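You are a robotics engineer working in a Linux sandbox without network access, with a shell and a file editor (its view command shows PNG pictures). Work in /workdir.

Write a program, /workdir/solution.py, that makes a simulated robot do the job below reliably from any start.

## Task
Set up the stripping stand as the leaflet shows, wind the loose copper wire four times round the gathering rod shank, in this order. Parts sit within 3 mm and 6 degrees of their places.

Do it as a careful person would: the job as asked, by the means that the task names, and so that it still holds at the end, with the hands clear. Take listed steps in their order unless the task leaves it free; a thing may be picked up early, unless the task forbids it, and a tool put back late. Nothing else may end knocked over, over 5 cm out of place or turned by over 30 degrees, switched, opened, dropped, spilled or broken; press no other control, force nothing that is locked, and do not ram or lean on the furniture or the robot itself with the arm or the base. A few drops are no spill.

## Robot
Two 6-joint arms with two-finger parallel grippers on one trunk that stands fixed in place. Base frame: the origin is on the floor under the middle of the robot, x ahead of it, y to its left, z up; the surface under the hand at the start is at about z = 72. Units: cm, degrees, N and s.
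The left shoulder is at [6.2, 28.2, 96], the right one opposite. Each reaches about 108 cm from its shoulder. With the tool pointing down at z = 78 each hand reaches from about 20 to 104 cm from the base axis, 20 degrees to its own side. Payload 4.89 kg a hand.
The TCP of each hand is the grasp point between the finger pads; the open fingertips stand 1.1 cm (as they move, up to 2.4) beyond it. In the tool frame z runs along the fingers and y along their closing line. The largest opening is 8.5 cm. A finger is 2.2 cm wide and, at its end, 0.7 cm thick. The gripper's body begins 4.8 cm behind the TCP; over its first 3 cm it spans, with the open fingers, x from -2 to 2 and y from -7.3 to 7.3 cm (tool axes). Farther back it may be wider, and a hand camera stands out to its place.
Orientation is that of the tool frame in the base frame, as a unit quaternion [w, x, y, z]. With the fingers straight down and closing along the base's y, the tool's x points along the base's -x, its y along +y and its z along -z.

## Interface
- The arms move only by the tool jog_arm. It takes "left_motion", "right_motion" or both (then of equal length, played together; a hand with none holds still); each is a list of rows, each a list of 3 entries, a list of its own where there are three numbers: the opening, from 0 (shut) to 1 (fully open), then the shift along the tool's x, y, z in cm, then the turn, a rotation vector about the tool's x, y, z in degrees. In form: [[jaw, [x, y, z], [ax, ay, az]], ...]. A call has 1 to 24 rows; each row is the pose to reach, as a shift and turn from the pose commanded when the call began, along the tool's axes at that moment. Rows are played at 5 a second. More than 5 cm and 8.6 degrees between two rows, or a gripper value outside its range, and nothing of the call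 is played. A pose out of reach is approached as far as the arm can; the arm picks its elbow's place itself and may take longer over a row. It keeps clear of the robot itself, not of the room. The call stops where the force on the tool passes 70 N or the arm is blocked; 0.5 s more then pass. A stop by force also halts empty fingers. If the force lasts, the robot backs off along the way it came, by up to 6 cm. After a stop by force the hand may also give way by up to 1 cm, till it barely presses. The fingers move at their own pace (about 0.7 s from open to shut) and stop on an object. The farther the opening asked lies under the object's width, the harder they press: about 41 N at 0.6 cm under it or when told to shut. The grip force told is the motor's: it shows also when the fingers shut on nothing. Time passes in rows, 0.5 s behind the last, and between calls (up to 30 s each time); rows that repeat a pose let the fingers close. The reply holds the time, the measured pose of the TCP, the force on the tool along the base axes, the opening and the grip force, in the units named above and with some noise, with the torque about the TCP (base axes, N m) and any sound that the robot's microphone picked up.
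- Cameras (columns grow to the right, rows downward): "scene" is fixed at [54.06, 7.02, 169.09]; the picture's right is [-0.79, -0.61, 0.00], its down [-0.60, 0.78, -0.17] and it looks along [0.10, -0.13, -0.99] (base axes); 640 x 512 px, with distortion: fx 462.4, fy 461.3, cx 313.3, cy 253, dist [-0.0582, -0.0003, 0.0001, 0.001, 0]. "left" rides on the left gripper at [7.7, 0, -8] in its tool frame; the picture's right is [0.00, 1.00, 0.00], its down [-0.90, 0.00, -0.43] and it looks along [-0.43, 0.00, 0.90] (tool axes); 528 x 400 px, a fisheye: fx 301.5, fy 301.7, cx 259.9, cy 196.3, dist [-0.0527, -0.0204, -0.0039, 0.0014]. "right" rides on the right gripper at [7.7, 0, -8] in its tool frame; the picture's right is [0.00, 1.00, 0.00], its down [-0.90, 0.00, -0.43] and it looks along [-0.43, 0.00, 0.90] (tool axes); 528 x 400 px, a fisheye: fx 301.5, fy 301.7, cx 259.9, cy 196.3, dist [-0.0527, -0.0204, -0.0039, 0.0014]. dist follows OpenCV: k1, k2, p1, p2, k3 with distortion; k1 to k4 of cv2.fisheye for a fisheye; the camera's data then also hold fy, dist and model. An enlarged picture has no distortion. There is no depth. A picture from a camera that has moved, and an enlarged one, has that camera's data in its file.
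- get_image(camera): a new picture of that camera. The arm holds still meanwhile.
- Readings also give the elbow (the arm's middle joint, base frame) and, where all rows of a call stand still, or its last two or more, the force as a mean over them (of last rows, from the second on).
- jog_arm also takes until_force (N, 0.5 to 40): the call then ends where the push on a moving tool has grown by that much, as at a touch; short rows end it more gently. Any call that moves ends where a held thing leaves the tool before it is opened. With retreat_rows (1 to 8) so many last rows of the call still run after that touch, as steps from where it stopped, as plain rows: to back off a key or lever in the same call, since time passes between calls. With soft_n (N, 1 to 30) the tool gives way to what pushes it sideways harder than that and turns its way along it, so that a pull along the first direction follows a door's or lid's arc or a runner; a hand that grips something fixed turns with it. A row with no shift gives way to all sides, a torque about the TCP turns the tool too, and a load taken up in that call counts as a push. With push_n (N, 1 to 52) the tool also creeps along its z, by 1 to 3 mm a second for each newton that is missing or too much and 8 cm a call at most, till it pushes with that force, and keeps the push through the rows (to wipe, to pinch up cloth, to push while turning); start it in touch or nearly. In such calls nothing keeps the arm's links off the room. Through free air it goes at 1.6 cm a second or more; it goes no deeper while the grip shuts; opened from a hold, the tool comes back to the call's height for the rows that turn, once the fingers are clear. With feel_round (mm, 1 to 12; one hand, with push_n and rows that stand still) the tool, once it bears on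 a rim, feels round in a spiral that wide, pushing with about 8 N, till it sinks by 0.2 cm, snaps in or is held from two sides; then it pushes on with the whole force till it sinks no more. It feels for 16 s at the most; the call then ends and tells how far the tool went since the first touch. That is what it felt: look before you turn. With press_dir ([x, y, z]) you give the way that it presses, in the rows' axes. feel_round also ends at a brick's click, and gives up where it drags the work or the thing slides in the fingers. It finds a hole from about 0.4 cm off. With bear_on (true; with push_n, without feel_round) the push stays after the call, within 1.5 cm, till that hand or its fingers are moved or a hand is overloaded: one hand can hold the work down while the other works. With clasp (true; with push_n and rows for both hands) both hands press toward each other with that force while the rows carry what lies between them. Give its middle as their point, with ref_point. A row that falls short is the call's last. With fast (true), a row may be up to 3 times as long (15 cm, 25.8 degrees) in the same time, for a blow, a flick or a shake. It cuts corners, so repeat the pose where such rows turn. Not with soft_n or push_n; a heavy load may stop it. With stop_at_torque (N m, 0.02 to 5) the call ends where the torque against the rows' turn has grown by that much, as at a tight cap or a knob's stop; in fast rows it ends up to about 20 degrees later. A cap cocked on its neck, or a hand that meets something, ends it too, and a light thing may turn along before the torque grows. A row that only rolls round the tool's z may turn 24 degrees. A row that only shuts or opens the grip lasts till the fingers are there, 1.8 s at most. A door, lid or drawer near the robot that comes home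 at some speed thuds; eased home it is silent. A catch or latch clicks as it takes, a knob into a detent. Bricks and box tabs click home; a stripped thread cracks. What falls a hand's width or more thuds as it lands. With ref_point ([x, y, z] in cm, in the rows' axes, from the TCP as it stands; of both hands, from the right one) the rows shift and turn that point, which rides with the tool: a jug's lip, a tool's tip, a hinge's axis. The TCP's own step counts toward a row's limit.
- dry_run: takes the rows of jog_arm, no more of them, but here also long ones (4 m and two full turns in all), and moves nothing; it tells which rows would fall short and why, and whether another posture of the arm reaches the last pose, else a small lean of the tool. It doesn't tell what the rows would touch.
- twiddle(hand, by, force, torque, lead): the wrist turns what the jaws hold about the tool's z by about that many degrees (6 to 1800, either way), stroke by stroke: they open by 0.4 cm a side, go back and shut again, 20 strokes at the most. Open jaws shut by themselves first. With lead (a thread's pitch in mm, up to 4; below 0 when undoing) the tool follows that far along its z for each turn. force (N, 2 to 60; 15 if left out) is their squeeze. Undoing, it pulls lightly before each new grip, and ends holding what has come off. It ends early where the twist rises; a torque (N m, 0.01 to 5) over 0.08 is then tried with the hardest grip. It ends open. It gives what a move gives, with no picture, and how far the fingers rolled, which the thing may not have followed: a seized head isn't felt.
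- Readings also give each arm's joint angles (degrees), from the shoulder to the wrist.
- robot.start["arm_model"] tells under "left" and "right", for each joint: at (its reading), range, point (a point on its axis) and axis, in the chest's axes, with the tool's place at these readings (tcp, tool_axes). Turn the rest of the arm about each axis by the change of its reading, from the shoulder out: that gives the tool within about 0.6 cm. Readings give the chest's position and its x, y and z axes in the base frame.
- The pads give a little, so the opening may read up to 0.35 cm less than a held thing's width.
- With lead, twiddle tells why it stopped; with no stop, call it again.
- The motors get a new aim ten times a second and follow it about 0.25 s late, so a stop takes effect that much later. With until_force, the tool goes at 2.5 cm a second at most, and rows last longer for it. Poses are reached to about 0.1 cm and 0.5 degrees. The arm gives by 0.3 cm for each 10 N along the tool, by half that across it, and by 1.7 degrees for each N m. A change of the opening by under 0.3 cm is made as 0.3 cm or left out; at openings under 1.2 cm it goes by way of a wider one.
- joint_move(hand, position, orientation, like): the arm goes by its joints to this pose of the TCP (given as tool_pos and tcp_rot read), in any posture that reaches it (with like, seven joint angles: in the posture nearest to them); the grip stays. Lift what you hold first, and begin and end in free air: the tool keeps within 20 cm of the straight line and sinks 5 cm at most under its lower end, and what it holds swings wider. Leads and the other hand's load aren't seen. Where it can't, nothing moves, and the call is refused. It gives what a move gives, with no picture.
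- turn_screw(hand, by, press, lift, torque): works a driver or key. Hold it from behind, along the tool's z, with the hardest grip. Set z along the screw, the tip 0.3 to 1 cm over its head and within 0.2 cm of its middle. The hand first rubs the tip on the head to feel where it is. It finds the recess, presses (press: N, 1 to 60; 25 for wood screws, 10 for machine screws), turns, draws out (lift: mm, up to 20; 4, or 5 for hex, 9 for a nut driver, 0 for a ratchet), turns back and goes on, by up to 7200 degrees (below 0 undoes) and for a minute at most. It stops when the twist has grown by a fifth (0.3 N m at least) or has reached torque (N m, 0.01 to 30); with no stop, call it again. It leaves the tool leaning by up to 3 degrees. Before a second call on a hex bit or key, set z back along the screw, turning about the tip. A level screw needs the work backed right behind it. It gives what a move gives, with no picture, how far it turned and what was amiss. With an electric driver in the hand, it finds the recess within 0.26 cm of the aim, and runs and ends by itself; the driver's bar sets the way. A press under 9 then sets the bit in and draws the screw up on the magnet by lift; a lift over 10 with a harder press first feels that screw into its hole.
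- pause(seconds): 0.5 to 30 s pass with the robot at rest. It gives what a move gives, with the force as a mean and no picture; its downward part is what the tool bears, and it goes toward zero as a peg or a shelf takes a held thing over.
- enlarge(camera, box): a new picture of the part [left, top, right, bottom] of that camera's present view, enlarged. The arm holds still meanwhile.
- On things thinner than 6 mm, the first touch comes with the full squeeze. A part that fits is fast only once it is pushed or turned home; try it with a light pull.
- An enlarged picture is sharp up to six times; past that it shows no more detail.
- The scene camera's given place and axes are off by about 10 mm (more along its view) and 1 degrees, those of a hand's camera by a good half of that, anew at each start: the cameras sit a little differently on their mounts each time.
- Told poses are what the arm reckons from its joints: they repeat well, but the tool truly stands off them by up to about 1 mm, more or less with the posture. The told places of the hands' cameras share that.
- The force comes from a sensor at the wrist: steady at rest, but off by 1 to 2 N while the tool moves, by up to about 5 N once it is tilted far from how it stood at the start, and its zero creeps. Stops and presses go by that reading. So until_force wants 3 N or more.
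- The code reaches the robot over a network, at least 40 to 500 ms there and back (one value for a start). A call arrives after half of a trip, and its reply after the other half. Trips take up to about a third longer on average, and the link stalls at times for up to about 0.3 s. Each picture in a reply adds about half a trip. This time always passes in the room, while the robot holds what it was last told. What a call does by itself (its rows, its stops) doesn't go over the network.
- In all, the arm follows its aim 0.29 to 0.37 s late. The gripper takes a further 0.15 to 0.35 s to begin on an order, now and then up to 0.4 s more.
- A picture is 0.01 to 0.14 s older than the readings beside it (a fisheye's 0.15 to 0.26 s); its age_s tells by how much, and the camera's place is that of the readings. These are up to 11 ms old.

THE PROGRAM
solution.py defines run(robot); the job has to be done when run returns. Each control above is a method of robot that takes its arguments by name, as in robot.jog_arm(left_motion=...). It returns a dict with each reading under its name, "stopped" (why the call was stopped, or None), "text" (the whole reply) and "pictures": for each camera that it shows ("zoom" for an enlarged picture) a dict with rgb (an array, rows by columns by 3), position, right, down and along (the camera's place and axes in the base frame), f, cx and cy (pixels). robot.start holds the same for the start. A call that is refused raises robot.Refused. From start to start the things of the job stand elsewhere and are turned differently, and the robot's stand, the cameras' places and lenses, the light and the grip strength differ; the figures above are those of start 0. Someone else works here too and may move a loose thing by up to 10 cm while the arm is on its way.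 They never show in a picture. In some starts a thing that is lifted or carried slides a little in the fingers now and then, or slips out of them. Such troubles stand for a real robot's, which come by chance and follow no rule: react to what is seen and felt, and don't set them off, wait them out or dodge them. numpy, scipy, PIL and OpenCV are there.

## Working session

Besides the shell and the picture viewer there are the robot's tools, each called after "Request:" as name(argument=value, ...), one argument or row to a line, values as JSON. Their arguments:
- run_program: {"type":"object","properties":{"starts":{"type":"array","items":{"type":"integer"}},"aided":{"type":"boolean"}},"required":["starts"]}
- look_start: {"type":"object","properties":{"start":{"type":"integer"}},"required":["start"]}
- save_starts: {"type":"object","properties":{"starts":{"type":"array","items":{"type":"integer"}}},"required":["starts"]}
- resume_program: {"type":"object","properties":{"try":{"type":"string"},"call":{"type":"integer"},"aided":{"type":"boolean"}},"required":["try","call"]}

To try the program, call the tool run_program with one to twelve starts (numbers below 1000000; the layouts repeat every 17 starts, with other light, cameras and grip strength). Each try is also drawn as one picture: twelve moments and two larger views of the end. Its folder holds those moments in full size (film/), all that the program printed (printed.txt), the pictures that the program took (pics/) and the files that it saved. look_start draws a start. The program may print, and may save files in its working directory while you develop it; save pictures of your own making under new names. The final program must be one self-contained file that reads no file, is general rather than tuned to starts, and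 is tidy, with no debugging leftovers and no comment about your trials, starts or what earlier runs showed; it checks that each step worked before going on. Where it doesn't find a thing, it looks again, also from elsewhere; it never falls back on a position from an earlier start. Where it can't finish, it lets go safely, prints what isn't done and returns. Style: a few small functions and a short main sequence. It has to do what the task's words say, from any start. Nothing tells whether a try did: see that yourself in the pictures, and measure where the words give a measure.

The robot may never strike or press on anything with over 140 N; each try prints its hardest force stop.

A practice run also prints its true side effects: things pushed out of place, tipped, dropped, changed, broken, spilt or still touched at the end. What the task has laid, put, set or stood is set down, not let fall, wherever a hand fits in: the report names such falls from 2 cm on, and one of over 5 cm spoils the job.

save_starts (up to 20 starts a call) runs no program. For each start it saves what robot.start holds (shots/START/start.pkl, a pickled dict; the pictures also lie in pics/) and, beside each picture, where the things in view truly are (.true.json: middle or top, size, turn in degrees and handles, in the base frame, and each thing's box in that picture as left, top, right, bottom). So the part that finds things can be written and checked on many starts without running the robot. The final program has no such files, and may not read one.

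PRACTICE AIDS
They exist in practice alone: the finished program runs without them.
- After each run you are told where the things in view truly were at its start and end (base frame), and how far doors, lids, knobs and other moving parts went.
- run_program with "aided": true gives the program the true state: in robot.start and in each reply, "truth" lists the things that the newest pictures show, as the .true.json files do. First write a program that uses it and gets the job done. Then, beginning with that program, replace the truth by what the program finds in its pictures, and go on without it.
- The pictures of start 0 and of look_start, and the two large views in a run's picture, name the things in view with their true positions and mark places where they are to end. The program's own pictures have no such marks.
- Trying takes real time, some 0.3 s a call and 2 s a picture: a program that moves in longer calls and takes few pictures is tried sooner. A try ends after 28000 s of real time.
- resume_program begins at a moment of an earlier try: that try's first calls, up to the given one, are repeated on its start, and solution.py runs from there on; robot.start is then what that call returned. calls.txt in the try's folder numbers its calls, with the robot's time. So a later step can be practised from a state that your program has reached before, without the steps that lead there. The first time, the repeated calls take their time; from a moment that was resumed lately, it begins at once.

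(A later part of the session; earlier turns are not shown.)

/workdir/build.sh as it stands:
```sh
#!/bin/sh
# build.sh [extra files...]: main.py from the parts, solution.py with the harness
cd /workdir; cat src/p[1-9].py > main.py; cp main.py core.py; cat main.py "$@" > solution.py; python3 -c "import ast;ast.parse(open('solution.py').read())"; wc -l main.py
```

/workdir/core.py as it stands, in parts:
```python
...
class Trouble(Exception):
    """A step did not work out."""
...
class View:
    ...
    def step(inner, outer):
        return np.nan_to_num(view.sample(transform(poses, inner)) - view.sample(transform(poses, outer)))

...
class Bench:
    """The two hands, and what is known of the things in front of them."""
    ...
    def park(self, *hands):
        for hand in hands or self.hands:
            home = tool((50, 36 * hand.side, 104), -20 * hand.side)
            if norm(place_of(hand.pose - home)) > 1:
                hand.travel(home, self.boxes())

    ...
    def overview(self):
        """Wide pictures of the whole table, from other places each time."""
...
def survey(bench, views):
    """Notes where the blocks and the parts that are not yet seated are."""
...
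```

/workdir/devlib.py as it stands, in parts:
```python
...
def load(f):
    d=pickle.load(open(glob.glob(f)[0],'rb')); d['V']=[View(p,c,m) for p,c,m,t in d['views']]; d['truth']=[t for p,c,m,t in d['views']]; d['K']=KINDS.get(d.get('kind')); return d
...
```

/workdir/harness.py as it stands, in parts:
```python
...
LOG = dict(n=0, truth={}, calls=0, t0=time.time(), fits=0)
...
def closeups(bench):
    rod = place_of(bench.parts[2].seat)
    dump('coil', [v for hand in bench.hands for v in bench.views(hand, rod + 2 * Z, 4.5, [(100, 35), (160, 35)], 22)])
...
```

```bash
cd /workdir && cat src/p5.py src/p9.py; cat harness.py
```

```text
# ---------------------------------------------------------------- seeing the wire

def copper_lines(view):
    """For each pixel: how much it looks like a lone, thin copper line, up to 1, and the cosine
    and sine of twice that line's angle."""
    red, offsets = view.colour[..., 0] - view.colour[..., 2], grid(*[range(-8, 9)] * 2, [0])
    angles, lines = np.arange(0, 180, 15), []
    for angle in angles:
        across, along = (offsets @ heading(turn - angle) for turn in (0, 90))
        kernels = [np.exp(-along ** 2 / 18 - (across - at) ** 2 / 0.6) for at in (0, -2.8, 2.8)]
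        middle, *sides = [cv2.filter2D(red, -1, k.reshape(17, 17) / k.sum()) for k in kernels]
        lines.append(np.maximum(middle - np.max(sides, 0), 0))
    strength = np.tanh(np.max(lines, 0) / 0.07)
    strength = np.maximum(strength - cv2.GaussianBlur(strength, (0, 0), 7), 0)
    return np.dstack([strength, np.stack(lines, -1) ** 3 @ heading(2 * angles)[:, :2]]).astype(np.float32)


def shows_wire(view, lines, points, ways):
    """How well the view shows a wire that runs through each point in each of the ways."""
    strength, cosine, sine = np.nan_to_num(view.sample(points, lines)).T
    seen = heading(np.degrees(np.arctan2(sine, cosine)) / 2) @ view.frame[:3, :3].T
    normals = unit(np.cross(points - place_of(view.frame), seen))
    return np.sqrt(strength)[:, None] * np.exp(-(normals @ ways.T / 0.35) ** 2)


def wire_points(views, solids):
    """Points outside of the solids that may be wire, its way at each, and how well it shows."""
    sights, cloud = [(view, copper_lines(view)) for view in views], []
    for view, lines in sights:
        pixels = RANDOM.permutation(np.argwhere(lines[..., 0] > 0.3)[:, ::-1])[:1500]
        rays = np.c_[(pixels - view.centre) / view.focal, np.ones(len(pixels))] @ view.frame[:3, :3].T
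        drops = np.arange(TABLE + 0.3, TABLE + 19, 0.07) - view.frame[2, 3]
        points = place_of(view.frame) + (rays / rays[:, 2:])[:, None] * drops[:, None]
        support = sum(np.nan_to_num(other.sample(points, seen)[..., 0]) ** 0.5 for other, seen in sights)
        cloud.extend(points[range(len(points)), support.argmax(1)])
    cloud, ways = np.array(cloud)[gaps(np.array(cloud), solids) > 0], unit(RANDOM.normal(size=(400, 3)))
    support = np.sort([shows_wire(*sight, cloud, ways) for sight in sights], 0)[-6:].mean(0)
    kept = np.argsort(-support.max(1))[:2500]
    return cloud[kept], ways[support[kept].argmax(1)], support[kept].max(1)


def free_end(cloud, ways, support, anchors):
    """The longest clear run of wire that leads out from the anchors, as points up to its tip."""
    steps = cloud[:, None] - cloud
    lengths, aside = norm(steps, axis=-1), norm(np.cross(steps, ways), axis=-1)
    doubt = (np.maximum(0.82 - support, 0) / 0.25) ** 2 + (aside / (0.15 + 0.5 * lengths)) ** 2 / 2
    costs = lengths * (0.02 + doubt + doubt.T + lengths ** 2) * (lengths < 2)
    roots = np.flatnonzero(gaps(cloud, anchors) < 1.5)
    spent, before, _ = dijkstra(costs, False, roots, True, min_only=True)
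    runs = {}
    for i in np.argsort(spent)[:np.isfinite(spent).sum()]:
        runs[i] = runs.get(before[i], []) + [i]
    return cloud[max(runs.values(), key=lambda run: lengths[run[1:], run[:-1]].sum() - spent[run[-1]], default=[])]


def trace_wire(bench, views):
    """The wire's free end as evenly spaced points up to its tip, and their sweeps round the rod."""
    *_, rod, armature = bench.parts
    body, begun = (armature.pose, (1.8, 1.8, 3.8)), bool(bench.sweep)
    solids = bench.boxes(but=armature) + [body, (armature.pose, (0.6, 0.6, 8))]
    run = free_end(*wire_points(views, solids), [body] + [(rod.pose, ROD.half - 0.4)] * begun)
    if len(run) < 4:
        raise Trouble("the wire's free end was not found")
    along = np.r_[0, np.cumsum(norm(np.diff(run, axis=0), axis=1))]
    run = np.column_stack([np.interp(np.arange(0, along[-1], 0.25), along, axis) for axis in run.T])
    sweeps = np.unwrap(bearing(transform(inv(rod.seat), run)), period=360)
    return run, sweeps + 360 * round((bench.sweep - sweeps[-1]) / 360) * begun


def holds_wire(bench, hand):
    """Whether the hand's camera sees the wire run from the fingertips toward the rod."""
    tip = place_of(hand.pose @ pose(fingertip(0) * Z))
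    toward = (place_of(bench.parts[2].seat) - tip) * (1, 1, 0)
    view = hand.look(tip + 2.5 * unit(toward), 5)
    ends = tip + np.outer((1.5, min(norm(toward) - 1, 4)), unit(toward))
    ends = ends + grid(*[np.arange(-2.5, 1, 0.07)] * 2)[..., None] * Z
    strength = np.nan_to_num(view.sample(np.linspace(ends[:, 0], ends[:, 1], 20), copper_lines(view)))
    return np.quantile(strength[..., 0], 0.3, 0).max() > 0.4


# ---------------------------------------------------------------- winding the wire

TURNS = 4
FULL_SWEEP = 360 * TURNS + 160  # a wire that merely passes the rod sweeps nearly half a turn
PAUSE = 360 * (TURNS - 1) + 135
SPRINGBACK = 40
TURN_LENGTH = 3.5
COIL_HEIGHT = 4.8  # of the fingertips over the rod's middle


def pinch_pose(hand, point, yaw):
    """The tool pose, shut and within reach, that has its fingertips at the point."""
    return hand.within_reach(tool(point + fingertip(0) * Z, yaw), fingertip(0))


def pinch(bench, run):
    """Pinches the wire as near to its tip as there is room; tells with which hand and where."""
    options, boxes = [], bench.boxes()
    for i in range(max(len(run) - 5, 2), 1, -2):
        yaw, point = bearing(run[min(i + 3, len(run) - 1)] - run[max(i - 3, 0)]), run[i] - 0.6 * Z
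        point[2] += max(0.2 - clearance(point[None], boxes[:2]), 0)
        for hand, frame in [(h, pinch_pose(h, point, yaw + flip)) for h in bench.hands for flip in (0, 180)]:
            body = transform(raised(frame, [0, 2.5, 5]), hand_points(2.0))
            if hand.effort(frame, 0) < np.inf and clearance(body, boxes) > 0.1:
                options.append((hand.effort(frame, 0) - 0.5 * i, hand, frame, i))
    if not options:
        raise Trouble("there is no room to pinch the wire")
    _, hand, frame, i = min(options, key=lambda option: option[0])
    bench.park(bench.other(hand))
    hand.travel(hand.within_reach(raised(frame, 7)), boxes, jaw=2.0)
    hand.feel(frame, force=6, step=0.5)
    hand.grip(0)
    return hand, i


def spiral(bench, hand, start, stop):
    """Sweeps and tool poses that lead the pinched wire round the rod, ever nearer as it is used up."""
    rod, end = bench.parts[2], FULL_SWEEP + SPRINGBACK
    taut = min(max(abs(start) + 20, 180), end)
    radius = norm(place_of(inv(rod.seat) @ hand.pose @ pose(fingertip(0) * Z))[:2])
    sweeps = np.r_[abs(start), np.arange(abs(start) // 15 * 15 + 15, stop, 15), stop]
    radii = np.interp(sweeps, (abs(start), taut, end), (max(radius, 4), 4 + TURN_LENGTH * (end - taut) / 360, 4))
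    sweeps = np.copysign(sweeps, start)
    points = transform(rod.seat, radii[:, None] * heading(sweeps) + COIL_HEIGHT * Z)
    return sweeps, [pinch_pose(hand, point, 0) for point in points]


def lead_round(bench, hand, start, stop):
    """Leads the pinched wire round the rod, and looks at each half turn that it is still held."""
    sweeps, frames = spiral(bench, hand, start, stop)
    looks = np.flatnonzero((sweeps % 180 == 90) & (abs(sweeps) > max(abs(start) + 45, 180)))
    hand.move(hand.within_reach(raised(hand.pose, frames[0][2, 3] - hand.pose[2, 3])), step=1.5)
    for first, last in itertools.pairwise(sorted({0, *looks, len(sweeps) - 1})):
        bench.sweep = (sweeps[first] + sweeps[last]) / 2 - np.copysign(SPRINGBACK, start) * (first > 0)
        hand.move(*frames[first:last + 1], step=2.2)
        if last in looks and not holds_wire(bench, hand):
            raise Trouble("the wire is not in the fingers")


def wind(bench):
    """Winds the wire. Drawing it off makes the parts creep, so the last turn is left till they
    are true again."""
    for _ in range(4):
        run, sweeps = trace_wire(bench, true_up(bench))
        if abs(sweeps[-1]) > FULL_SWEEP - 70:
            return
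        stop = FULL_SWEEP + SPRINGBACK if abs(sweeps[-1]) > PAUSE - 180 else PAUSE
        hand, i = pinch(bench, run)
        try:
            lead_round(bench, hand, sweeps[i], stop)
        finally:
            hand.grip(2.0)
            hand.move(hand.within_reach(raised(hand.pose, 7)), step=2)
    raise Trouble("the wire did not stay on the rod")


# ---------------------------------------------------------------- the job

def persist(bench, step, *arguments, tries=10):
    """Does a step; after a trouble, it looks over the table anew and tries again."""
    for attempt in range(tries):
        try:
            if attempt and bench.parts:
                survey(bench, bench.overview())
            return step(bench, *arguments)
        except Trouble as trouble:
            print(f"Trouble: {trouble}.")
    raise Trouble(f"gave up after {tries} tries")


def run(robot):
    bench = Bench(robot)
    persist(bench, find_board, tries=3)
    for part in bench.parts:
        persist(bench, seat, part)
    persist(bench, wind)
    bench.park()


# ======== dev harness (never in the final program)
import pickle, time, traceback
np.set_printoptions(precision=2, suppress=True, linewidth=200)
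LOG = dict(n=0, truth={}, calls=0, t0=time.time(), fits=0)
def say(*a):
    print(f"[{LOG['calls']}|{LOG['readings']['time_s']:.0f}]", *a, flush=True)
class Spy:
    def __init__(s, robot): s.robot = robot; s.start = robot.start; s.Refused = robot.Refused
    def __getattr__(s, name):
        def call(**k):
            r = getattr(s.robot, name)(**k); LOG['calls'] += 1
            if r.get('truth'): LOG['truth'] = r['truth']
            if 'pictures' in r and r['pictures']: LOG['pic_truth'] = r.get('truth')
            extra = [x for x in r['text'].split('\n') if any(w in x.lower() for w in ('sound', 'thud', 'click', 'fell short', 'falls short', 'reach'))]
            if name == 'jog_arm' and (extra or r['stopped'] and 'until_force' not in k): say('   !', (r['stopped'] or '')[:110], [x[:140] for x in extra])
            if 'push_n' in k: say('   push:', r['stopped'], r['text'][:200].replace('\n', ' | ') if 'feel_round' in k else '', r['left_tool_pos' if 'left_motion' in k else 'right_tool_pos'])
            return r
        return call
_view = View.__init__
def view_init(self, picture, camera, mount):
    _view(self, picture, camera, mount); LOG['n'] += 1; self.n = LOG['n']; self.truth = LOG.get('pic_truth'); self.picture = {k: v for k, v in picture.items()}
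View.__init__ = view_init
NAMES = {'fork': 'stand fork', 'rod': 'gathering rod', 'armature': 'scorched armature', 'fork block': 'slotted block', 'rod block': 'rod block'}
def versus(kind, T, views):
    c = [t for v in views[::-1] for t in (v.truth or []) if t['name'] == NAMES.get(kind.name)]
    if not c: return ''
    t = min(c, key=lambda t: norm(place_of(T) - t['centre']))
    return f"err {place_of(T) - t['centre']} true yaw {t.get('yaw')} tilt {t.get('tilt')}"
def dump(tag, views, **k):
    LOG['fits'] += 1
    pickle.dump(dict(views=[(v.picture, v.camera, v.mount, v.truth) for v in views], **k), open(f"f{LOG['fits']:03d}_{tag}.pkl", 'wb'))
    return LOG['fits']
_search, _refine = search, refine
def search(kind, views, *a, **k):
    global refine
    refine = _refine
    T, s = _search(kind, views, *a, **k)
    refine = spy_refine
    n = dump('search', views, kind=kind.name, a=a, k=k, T=T) if len(kind.rests) > 1 else ''
    if len(kind.rests) > 1 and (a or LOG['calls'] > 45 or s < .45): say(f'search{n}', kind.name, f'{s:.2f}', place_of(T), 'z', T[:3, 2], versus(kind, T, views))
    return T, s
def spy_refine(kind, guess, views, spread, about=None, span=(-99, 99)):
    T, s = _refine(kind, guess, views, spread, about, span)
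    n = dump('refine', views, kind=kind.name, guess=guess, spread=spread, about=about, span=span, T=T)
    say(f'  fit{n}', kind.name, s, 'moved', place_of(T - guess), turn_of(T @ inv(guess)).round(1), versus(kind, T, views))
    return T, s
refine = spy_refine
_plan = plan
def plan(bench, part, aim):
    t = time.time(); hand = _plan(bench, part, aim)
    if hand is None: say('no plan'); return None
    a, b = hand.posture(part.pose @ part.hold), hand.posture(placing(bench, hand, part))
    say('plan', hand.name, f'w {part.width} pick yaw {a[3]:.0f} lean {a[4].round()} place yaw {b[3]:.0f} lean {b[4].round()} {time.time() - t:.1f}s')
    return hand
_feel = Hand.feel
def feel(self, *st, **k):
    r = _feel(self, *st, **k)
    say(f'  feel {self.name} short {r:.2f}', self.readings[self.name + '_wrist_force'], self.opening)
    return r
Hand.feel = feel
_bench = Bench.__init__
def bench_init(self, robot):
    _bench(self, robot); LOG['readings'] = self.hands[0].readings; LOG['bench'] = self
Bench.__init__ = bench_init
_persist = persist
def persist(bench, step, *a, **k):
    pickle.dump(dict(board=bench.board, mounts=[h.mount for h in bench.hands], blocks=[b.pose for b in bench.blocks], parts=[(p.pose, p.seat, p.seated) for p in bench.parts]), open(f"state_{LOG['calls']}.pkl", 'wb'))
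    say('=====', step.__name__, *[x.kind.name for x in a if hasattr(x, 'kind')])
    return _persist(bench, step, *a, **k)
def restore(robot, state):
    robot.start = robot.pause(seconds=0.5)
    bench = Bench(robot); bench.board = state['board']
    for h, m in zip(bench.hands, state['mounts']): h.mount = m
    bench.blocks = [Thing(k, p) for k, p in zip((FORK_BLOCK, ROD_BLOCK), state['blocks'])]
    for k, (p, s, d) in zip((FORK, FORK, ROD, ARMATURE), state['parts']):
        bench.parts.append(Thing(k, p, s)); bench.parts[-1].seated = d
    return bench
_run = run
def run(robot):
    try:
        _run(Spy(robot))
    except Exception:
        print(traceback.format_exc()[-700:])
    say('end', f"real {time.time() - LOG['t0']:.0f}s", 'pictures', LOG['n'])
_say = say
def say(*a):
    s = ' '.join(map(str, a))
    (LOG.get('f') or LOG.setdefault('f', open('log.txt', 'w'))).write(f"[{LOG['calls']}|{LOG['readings']['time_s']:.0f}] {s}\n"); LOG['f'].flush()
    if LOG.get('loud') or s.startswith(('end', '*')) or s.startswith('   !') and 'it sank' not in s: _say(s[:200])
def true_offsets(bench, views):
    t = [x for v in views[::-1] for x in v.truth or []]
    out = []
    for p in bench.parts:
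        c = [np.array(x['centre']) - place_of(p.seat) for x in t if x['name'] == NAMES[p.kind.name]]
        out.append(min(c, key=norm)[:2].round(2).tolist() if c else None)
    return out
_inspect = inspect
def inspect(bench, parts, directions, **k):
    global refine
    if len(parts) > 1: refine = _refine
    V = _inspect(bench, parts, directions, **k)
    refine = spy_refine
    if len(parts) > 1:
        pickle.dump(dict(board=bench.board, mounts=[h.mount for h in bench.hands], blocks=[b.pose for b in bench.blocks], parts=[(p.pose, p.seat, p.seated) for p in bench.parts], sweep=bench.sweep), open(f"state_{LOG['calls']}.pkl", 'wb'))
        say('* seen', [place_of(p.pose - p.seat)[:2].round(2).tolist() for p in parts], 'true', true_offsets(bench, V) if V[0].truth else '')
    return V
_trace = trace_wire
def trace_wire(bench, views):
    n = dump('wire', views, board=bench.board, parts=[p.pose for p in bench.parts], seats=[p.seat for p in bench.parts], sweep=bench.sweep)
    run, sweeps = _trace(bench, views)
    say(f'* trace{n} len {len(run) / 4} sweep {sweeps[0]:.0f}..{sweeps[-1]:.0f} tip', transform(inv(bench.parts[2].seat), run[-1:])[0].round(1))
    return run, sweeps
_pinch = pinch
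def pinch(bench, run):
    hand, i = _pinch(bench, run); p = hand.posture(hand.pose)
    say(f'  pinch {hand.name} {(len(run) - i) / 4} from tip, yaw {p[3]:.0f} lean {p[4].round()}')
    return hand, i
_holds_wire = holds_wire
def holds_wire(bench, hand):
    look = hand.look; V = []
    hand.look = lambda *a: V.append(look(*a)) or V[-1]
    ok = _holds_wire(bench, hand); del hand.look
    tip = place_of(hand.pose @ pose(2.4 * Z))
    dump('held', V, tip=tip, rod=bench.parts[2].seat, sweep=bench.sweep, tool=hand.pose)
    say('  held', ok, round(bench.sweep), np.round(tip - place_of(bench.parts[2].seat), 1), hand.posture(hand.pose)[4].round(), hand.readings[hand.name + '_wrist_force'])
    return ok
def closeups(bench):
    rod = place_of(bench.parts[2].seat)
    dump('coil', [v for hand in bench.hands for v in bench.views(hand, rod + 2 * Z, 4.5, [(100, 35), (160, 35)], 22)])
_restore = restore
def restore(robot, state):
    bench = _restore(robot, state); bench.sweep = state.get('sweep', 0.0); return bench
```

```bash
cd /workdir && ls runs/029_start28 runs/030_start28 | head -80; cat runs/030_start28/log.txt | tail -30; cat devlib.py th.py tw.py; ls tmp
```

```text
runs/029_start28:
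calls.txt
f001_wire.pkl
f002_held.pkl
f003_refine.pkl
f004_wire.pkl
film
film.png
log.txt
pics
printed.txt
solution.py
state_2.pkl
state_22.pkl
state_62.pkl
state_94.pkl

runs/030_start28:
calls.txt
f001_coil.pkl
film
film.png
log.txt
pics
printed.txt
solution.py
[6|412] 55.0 [ 8.2 11.7  4.8] [0.4, -0.2, -0.6] 0.0 ([87.2, -4.5, 79.6], 1)
[8|414] 60.0 [ 7.2 12.5  4.8] [0.0, -0.2, -1.0] 0.0 ([87.2, -4.5, 79.6], 1)
[10|416] 75.0 [ 3.8 14.4  4.8] [-0.1, 0.2, -0.5] 0.0 ([87.4, -4.5, 79.6], 25)
[12|418] 90.0 [ 0.1 15.3  4.8] [0.9, -0.3, -0.8] 0.0 ([87.4, -4.5, 79.6], 25)
[14|420] 105.0 [-4.1 15.2  4.7] [0.4, -1.0, -1.2] 0.0 ([87.2, -4.2, 79.7], 78)
[16|422] 120.0 [-8.1 14.2  4.8] [1.5, -0.7, -1.2] 0.0 ([87.0, -3.9, 79.7], 116)
[18|423] 135.0 [-11.7  11.8   4.7] [5.7, -2.9, -2.2] 0.0 ([86.9, -3.8, 79.7], 124)
[20|425] 150.0 [-14.6   8.7   4.8] [16.9, -5.1, -5.3] 0.0 ([86.9, -3.8, 79.7], 124)
[22|427] 165.0 [-17.6   4.7   4.8] [-0.4, -0.1, -0.8] 0.0 ([87.4, -4.2, 79.7], 144)
[24|429] 180.0 [-18.2   0.    4.9] [-0.4, -0.3, -0.8] 0.0 ([87.4, -4.2, 79.7], 144)
[26|432] 195.0 [-17.5  -4.6   4.7] [-0.1, 0.3, -0.6] 0.0 ([87.4, -4.2, 79.7], 144)
[26|432] end real 110s pictures 12
from core import *
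import pickle,glob,time,json
def truth_of(start):
    tr=[]
    for f in glob.glob(f'shots/{start%17}/pics/*.true.json'):
        for t in json.load(open(f))['things']:
            if not any(t['name']==u['name'] and t.get('centre')==u.get('centre') for u in tr): tr.append(t)
    return tr
def draw(view,items,scale=1):
    im=np.clip(view.rgb[...,::-1],0,255).astype(np.uint8).copy()
    im=cv2.resize(im,None,fx=scale,fy=scale,interpolation=cv2.INTER_CUBIC)
    for kind,T in items:
        eye=transform(inv(T),place_of(view.frame)[None]); side=unit(np.cross(kind.axis,unit(kind.base-eye)))
        e=transform(T,kind.base+kind.core*np.sign(side)+kind.radius*side)
        for u,v in (view.pixels(e)+.5)*scale-.5:
            if abs(u)<5000 and abs(v)<5000: cv2.circle(im,(int(u*16),int(v*16)),20,(255,255,0),-1,cv2.LINE_AA,4)
    return im
def survey_data(d):
    keep,_=pickle.load(open(d+'/views.pkl','rb'))
    V=[(View(p,c,pose()),tag) for p,c,tag in keep]
    wide=[v for v,t in V if t=='wide']; cal=[v for v,t in V if t=='cal']
    b,_=search(BOARD,wide); b,m=calibrate(cal,b)
    for v in wide: v.mount=m[v.camera]
    return wide,cal,b
KINDS={k.name:k for k in (FORK,ROD,ARMATURE,BOARD,FORK_BLOCK,ROD_BLOCK)}
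def load(f):
    d=pickle.load(open(glob.glob(f)[0],'rb')); d['V']=[View(p,c,m) for p,c,m,t in d['views']]; d['truth']=[t for p,c,m,t in d['views']]; d['K']=KINDS.get(d.get('kind')); return d
def sheet(ims,out,n=None):
    n=n or len(ims); ims=list(ims)+[np.zeros_like(ims[0])]*(-len(ims)%n)
    cv2.imwrite(out,np.vstack([np.hstack(ims[i:i+n]) for i in range(0,len(ims),n)]))
def boxdraw(im,v,boxes,scale=1,col=(0,255,255)):
    for F,h in boxes:
        c=transform(F,grid(*[(-x,x) for x in h])); p=(v.pixels(c)+.5)*scale-.5
        for i in range(8):
            for j in range(i):
                if bin(i^j).count('1')==1: cv2.line(im,tuple(int(x) for x in p[i]),tuple(int(x) for x in p[j]),col,1,cv2.LINE_AA)
    return im
from devlib import *
import sys
ims=[]
for f in sorted(glob.glob(sys.argv[1]+'/*held.pkl'))+sorted(glob.glob(sys.argv[1]+'/*coil.pkl')):
    d=load(f); ims+=[cv2.resize(draw(v,[]),(400,400),interpolation=cv2.INTER_AREA) for v in d['V']]
sheet(ims,'tmp/a.png',4)
from devlib import *
import sys
ims=[]
for f in sorted(glob.glob(sys.argv[1])):
    d=load(f); V=d['V'][::2]; t=time.time()
    P=d['parts']
    body=[(P[3],np.array([1.8,1.8,3.8]))]
    c,w,su=wire_points(V,body+[(P[2],np.array([.55,.55,8])),(P[3],np.array([.6,.6,8])),(P[0],FORK.half+.1),(P[1],FORK.half+.1),(d['board'],BOARD.half)])
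    run=free_end(c,w,su,body)
    L=norm(np.diff(run,axis=0),axis=1).sum(); sw=np.degrees(np.unwrap(np.radians(bearing(run-place_of(P[2])))))
    print(f[5:16],len(c),f'{time.time()-t:.1f}s len {L:.1f} sweep {sw[0]:.0f} {sw[-1]:.0f}',transform(inv(d['board']),run[[0,-1]]).round(2).tolist())
    v=V[1]; im=draw(v,[])
    for u in v.pixels(c[:0]): cv2.circle(im,tuple(int(x) for x in u),1,(255,255,0),-1)
    cv2.polylines(im,[v.pixels(run).astype(np.int32)],False,(0,255,255),1); cv2.circle(im,tuple(int(x) for x in v.pixels(run)[-1]),5,(0,0,255),1)
    ims.append(im[40:480,60:500])
sheet(ims,'tmp/a.png',4)
a.png
b.png
left29.npy
m_arm.png
m_leaf.png
m_ol.png
m_or.png
m_os.png
o0
o0.png
o1
o1.png
o2.png
o3.png
o4.png
om.png
s17.png
s18.png
s19.png
s20.png
s21.png
s22.png
s23.png
s24.png
s25.png
s26.png
s27.png
s28.png
s30.png
s32.png
s63.png
scenes0.png
scenes1.png
scenes2.png
snip.py
snip2.py
state.py
```

```bash
cd /workdir && cat src/p2.py
```

```text
# ---------------------------------------------------------------- seeing

class View:
    """An enlarged picture, with the camera's told pose and the correction of that pose."""

    def __init__(self, picture, camera, mount):
        self.camera, self.mount = camera, mount
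        self.rgb = picture["rgb"].astype(np.float32)
        self.colour = np.log(cv2.GaussianBlur(self.rgb, (0, 0), 0.8) + 6)
        self.focal, self.centre = picture["f"], np.array([picture["cx"], picture["cy"]])
        self.told = pose(picture["position"])
        self.told[:3, :3] = np.column_stack([picture[k] for k in ("right", "down", "along")])

    @property
    def frame(self):
        return self.told @ self.mount

    def pixels(self, points, frame=None):
        local = transform(inv(self.frame if frame is None else frame), points)
        return self.focal * local[..., :2] / np.maximum(local[..., 2:], 0.1) + self.centre

    def sample(self, points, image=None):
        """The image's values where the points show, and NaN outside of the picture."""
        image = self.colour if image is None else image
        where = self.pixels(points.reshape(-1, 3)).astype(np.float32)
        rows = np.resize(where, (len(where) // 1000 + 1, 1000, 2))
        values = cv2.remap(image, rows, None, cv2.INTER_LINEAR, borderValue=[np.nan] * 4)
        return values.reshape(-1, image.shape[2])[:len(where)].reshape(points.shape[:-1] + (-1,))


def match(kind, poses, view, depth, span=WHOLE):
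    """How well the outline at each pose shows in the view, up to 1; span limits the z used."""
    def step(inner, outer):
        return np.nan_to_num(view.sample(transform(poses, inner)) - view.sample(transform(poses, outer)))

    eye = transform(inv(poses), place_of(view.frame)[None])
    depth = max(depth, 1.5 * norm(eye[0]) / view.focal)
    across = np.cross(kind.axis, unit(kind.base - eye))
    side = unit(across)
    edge = kind.base + kind.core * np.sign(side) + kind.radius * side
    steps = step(edge - min(depth, 0.7 * kind.half.min()) * side, edge + depth * side)
    contrast = np.tanh(steps @ kind.tint + kind.any_tint * norm(steps, axis=-1))
    weight = norm(across, axis=-1) * (span[0] < edge[..., 2]) * (edge[..., 2] < span[1])
    score = (contrast * weight).sum(1) / weight.sum(1)
    if len(kind.marks) and span[1] > kind.half[2]:
        one, other, tint = kind.marks.swapaxes(0, 1)
        score = 0.8 * score + 0.2 * np.tanh((step(one, other) * tint).sum(-1)).mean(1)
    if len(kind.bands):
        z, radius, tint = np.split(kind.bands, [1, 2], axis=1)
        facing = z * Z + radius * unit(eye * (1, 1, 0))
        steps = step(facing + depth * Z, facing - depth * Z)
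        score = 0.65 * score + 0.35 * np.tanh((steps * tint).sum(-1)).mean(1)
    return score


def refine(kind, guess, views, spread, about=None, span=WHOLE):
    """The best matching pose near a guess, and its match in each view.

    spread gives the doubt in the guess: shifts and turns along the axes of the pose about.
    """
    about = pose(place_of(guess)) if about is None else about
    mean, scatter = np.zeros(6), np.eye(6)
    for depth in np.geomspace(0.4, 0.08, 26):
        tries = RANDOM.multivariate_normal(mean, scatter, 600 if depth > 0.3 else 160)
        poses = about @ pose(*np.split(tries * spread, 2, axis=1)) @ inv(about) @ guess
        scores = np.array([match(kind, poses, view, depth, span) for view in views])
        best = np.argsort(0.004 * (tries ** 2).sum(1) - scores.mean(0))[:24]
        offsets = tries[best] - mean
        mean, scatter = tries[best].mean(0), 0.25 * scatter + 0.75 * offsets.T @ offsets / len(best)
    found = about @ pose(*np.split(mean * spread, 2)) @ inv(about) @ guess
    return found, np.array([match(kind, found[None], view, 0.15, span)[0] for view in views])


def candidates(kind, views, rest, spots, taken):
    """The best two poses, with their matches, of a thing that rests in this way on the spots."""
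    height, tilt, roll = rest
    spots = spots + (TABLE + height) * Z
    cues = [(view.sample(spots) - np.median(view.colour[::8, ::8], (0, 1))) @ kind.tint for view in views]
    cue = np.nansum(np.tanh(cues), 0) / np.maximum(np.isfinite(cues).sum(0), 2) - 3 * (gaps(spots, taken) < 0)
    spots = RANDOM.choice(spots[cue >= min(0.5 * cue.max(), cue.max())], 4000)
    poses = pose(spots, np.outer(RANDOM.uniform(0, 360, len(spots)), Z))
    poses = poses @ turned(Y, tilt) @ turned(Z, roll)
    scores = np.mean([match(kind, poses, view, 0.3 * kind.half.min() + 0.3) for view in views], 0)
    return [(scores[i], poses[i]) for i in np.argsort(-scores)[:2]]


def search(kind, views, middle=(74, 0), radius=56, hints=(), taken=()):
    """The best matching pose of a thing in an area, outside of the taken boxes, and its match."""
    def fit(guess):
        tilt, span = (0.2, kind.standing) if guess[2, 2] > 0.99 else (3, WHOLE)
        found, scores = refine(kind, guess, views, (0.8, 0.8, 0.07 * tilt, tilt, tilt, 7), span=span)
        return found, np.sort(scores)[-3:].mean() - (clearance(place_of(found)[None], taken) < 0)

    def worth(found):
        return found[1] + 0.1 * (abs(found[0][2, 3] - TABLE - kind.rests[0][0]) < 0.6)

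    spots = grid(*[at + np.arange(-radius, radius, 0.4) for at in middle[:2]], [0])
    spots = spots[(spots[:, 0] > 35) & (spots[:, 0] < 110)]
    rough = [found for rest in kind.rests for found in candidates(kind, views, rest, spots, taken)]
    guesses = [guess for _, guess in rough[:1] + sorted(rough[1:], key=lambda found: -found[0])[:3]]
    best = max(map(fit, [*guesses, *hints]), key=worth)
    if kind in (FORK, ARMATURE):
        ends = [best[0] @ pose(shift * Z, 180 * X) for shift in (0, -1.5)]
        best = max(best, *map(fit, ends), key=worth)
    return best


def find_screws(view, board, doubt):
    """The board's screws that show within doubt of their places, as (number, pixel) pairs."""
    ticks = np.arange(-doubt - 0.9, doubt + 0.9, 0.04)
    radius = norm(grid(*[np.arange(-22, 23) * 0.04] * 2), axis=1).reshape(45, 45)
    head, ring = radius < 0.35, (radius > 0.6) & (radius < 0.88)
    found = []
    for number, screw in enumerate(SCREWS):
        points = transform(board, screw + grid(ticks, ticks, [0])).reshape(len(ticks), -1, 3)
        colour = view.sample(points)
        brown = np.nan_to_num(colour[..., 0] - colour[..., 2])
        response = cv2.matchTemplate(brown, np.float32(ring / ring.sum() - head / head.sum()),
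                                     cv2.TM_CCORR)
        row, column = np.unravel_index(response.argmax(), response.shape)
        patch, depth = np.s_[row:row + 45, column:column + 45], response.max()
        if depth > 0.2 and brown[patch][ring].std() < 0.15 * depth:
            weight = np.clip((brown[patch][ring].mean() - brown[patch]) / depth - 0.25, 0, 0.4)
            weight *= radius < 0.6
            middle = np.tensordot(weight, points[patch], 2) / weight.sum()
            found.append((number, view.pixels(middle[None])[0]))
    return found


def screw_errors(view, found, board, mount):
    seen = view.pixels(transform(board, SCREWS), view.told @ mount)
    return [error / 0.4 for number, pixel in found for error in seen[number] - pixel]


def calibrate(views, board):
    """The board's pose and both hand cameras' mounts, from the screws in these views."""
    def unpack(x):
        mounts = {"left": pose(x[3:6], x[6:9]), "right": pose(x[9:12], x[12:15])}
        return board @ pose((x[0], x[1], 0), x[2] * Z), mounts

    def errors(x):
        moved, mounts = unpack(x)
        misses = [screw_errors(view, found, moved, mounts[view.camera]) for view, found in sights]
        return np.concatenate(misses + [x[:3] / 2, x[3:] / 0.6])

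    for doubt in (1.2, 0.3):
        sights = [(view, find_screws(view, board, doubt)) for view in views]
        fit = least_squares(errors, np.zeros(15), loss="soft_l1", f_scale=2)
        board, mounts = unpack(fit.x)
        for view in views:
            view.mount = mounts[view.camera]
    if sum(len(found) for _, found in sights) < 2.5 * len(views) or np.median(abs(fit.fun)) > 2:
        raise Trouble("the board's screws were not seen well")
    return board, mounts


def register(view, board):
    """Corrects the view's pose a little, so that the screws in it show at their places."""
    def errors(x):
        return np.r_[screw_errors(view, found, board, view.mount @ pose(x[:3], x[3:])), x / 0.1]

    found = find_screws(view, board, 0.3)
    x = least_squares(errors, np.zeros(6), loss="soft_l1", f_scale=2).x
    view.mount = view.mount @ pose(x[:3], x[3:])
    return view
```

```bash
cd /workdir && cat > src/p9.py <<'E'


# ---------------------------------------------------------------- the job

def persist(bench, step, *arguments, tries=10):
    """Does a step; after a trouble, it looks over the table anew and tries again."""
    for attempt in range(tries):
        try:
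            if attempt and bench.parts:
                survey(bench, bench.overview())
            return step(bench, *arguments)
        except Trouble as trouble:
            print(f"Trouble: {trouble}.")
    raise Trouble(f"gave up after {tries} tries")


def run(robot):
    bench = Bench(robot)
    persist(bench, find_board, tries=3)
    for part in bench.parts:
        persist(bench, seat, part)
    persist(bench, wind, tries=3)
    bench.park()
E
cat > tmp/snip.py <<'E'
_run0 = _run
def _run(robot):
    try:
        _run0(robot)
    finally:
        closeups(LOG['bench']); LOG['bench'].park()
E
./build.sh harness.py tmp/snip.py; ls shots/0/pics; python3 - <<'P'
import json,glob
for s in range(17):
    for f in glob.glob(f'/workdir/shots/{s}/pics/*scene*.true.json'):
        T=json.load(open(f))['things']
        print(s,[(t['name'][:8],t.get('centre',t.get('top'))[:2]) for t in T if 'board' in t['name'] or 'base' in t['name']])
P
```

```text
1046 main.py
000_left.json
000_left.png
000_left.true.json
000_right.json
000_right.png
000_right.true.json
000_scene.json
000_scene.png
000_scene.true.json
0 []
1 []
2 []
3 []
4 []
5 []
6 []
7 []
8 []
9 []
10 []
11 []
12 []
13 []
14 []
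15 []
16 []
```

```bash
cd /workdir && python3 - <<'P'
import json,glob
for s in range(17):
    for f in glob.glob(f'/workdir/shots/{s}/pics/*scene*.true.json'):
        T=json.load(open(f))['things']
        if s==0: print([t['name'] for t in T])
        print(s,[(t['name'][:10],[round(x) for x in t.get('centre',t.get('top'))[:2]],t.get('yaw')) for t in T if 'strip' in t['name'] or 'leaf' in t['name']])
P
```

```text
['stand fork', 'stand fork', 'gathering rod', 'scorched armature', 'loose copper wire', 'gathering rod shank', 'slotted block', 'rod block']
0 []
1 [('leaflet', [98, -20], -90.0)]
2 []
3 []
4 []
5 []
6 []
7 []
8 []
9 []
10 [('leaflet', [96, 9], -93.0)]
11 []
12 [('leaflet', [105, 7], -102.0)]
13 []
14 []
15 [('leaflet', [100, -2], -89.0)]
16 []
```

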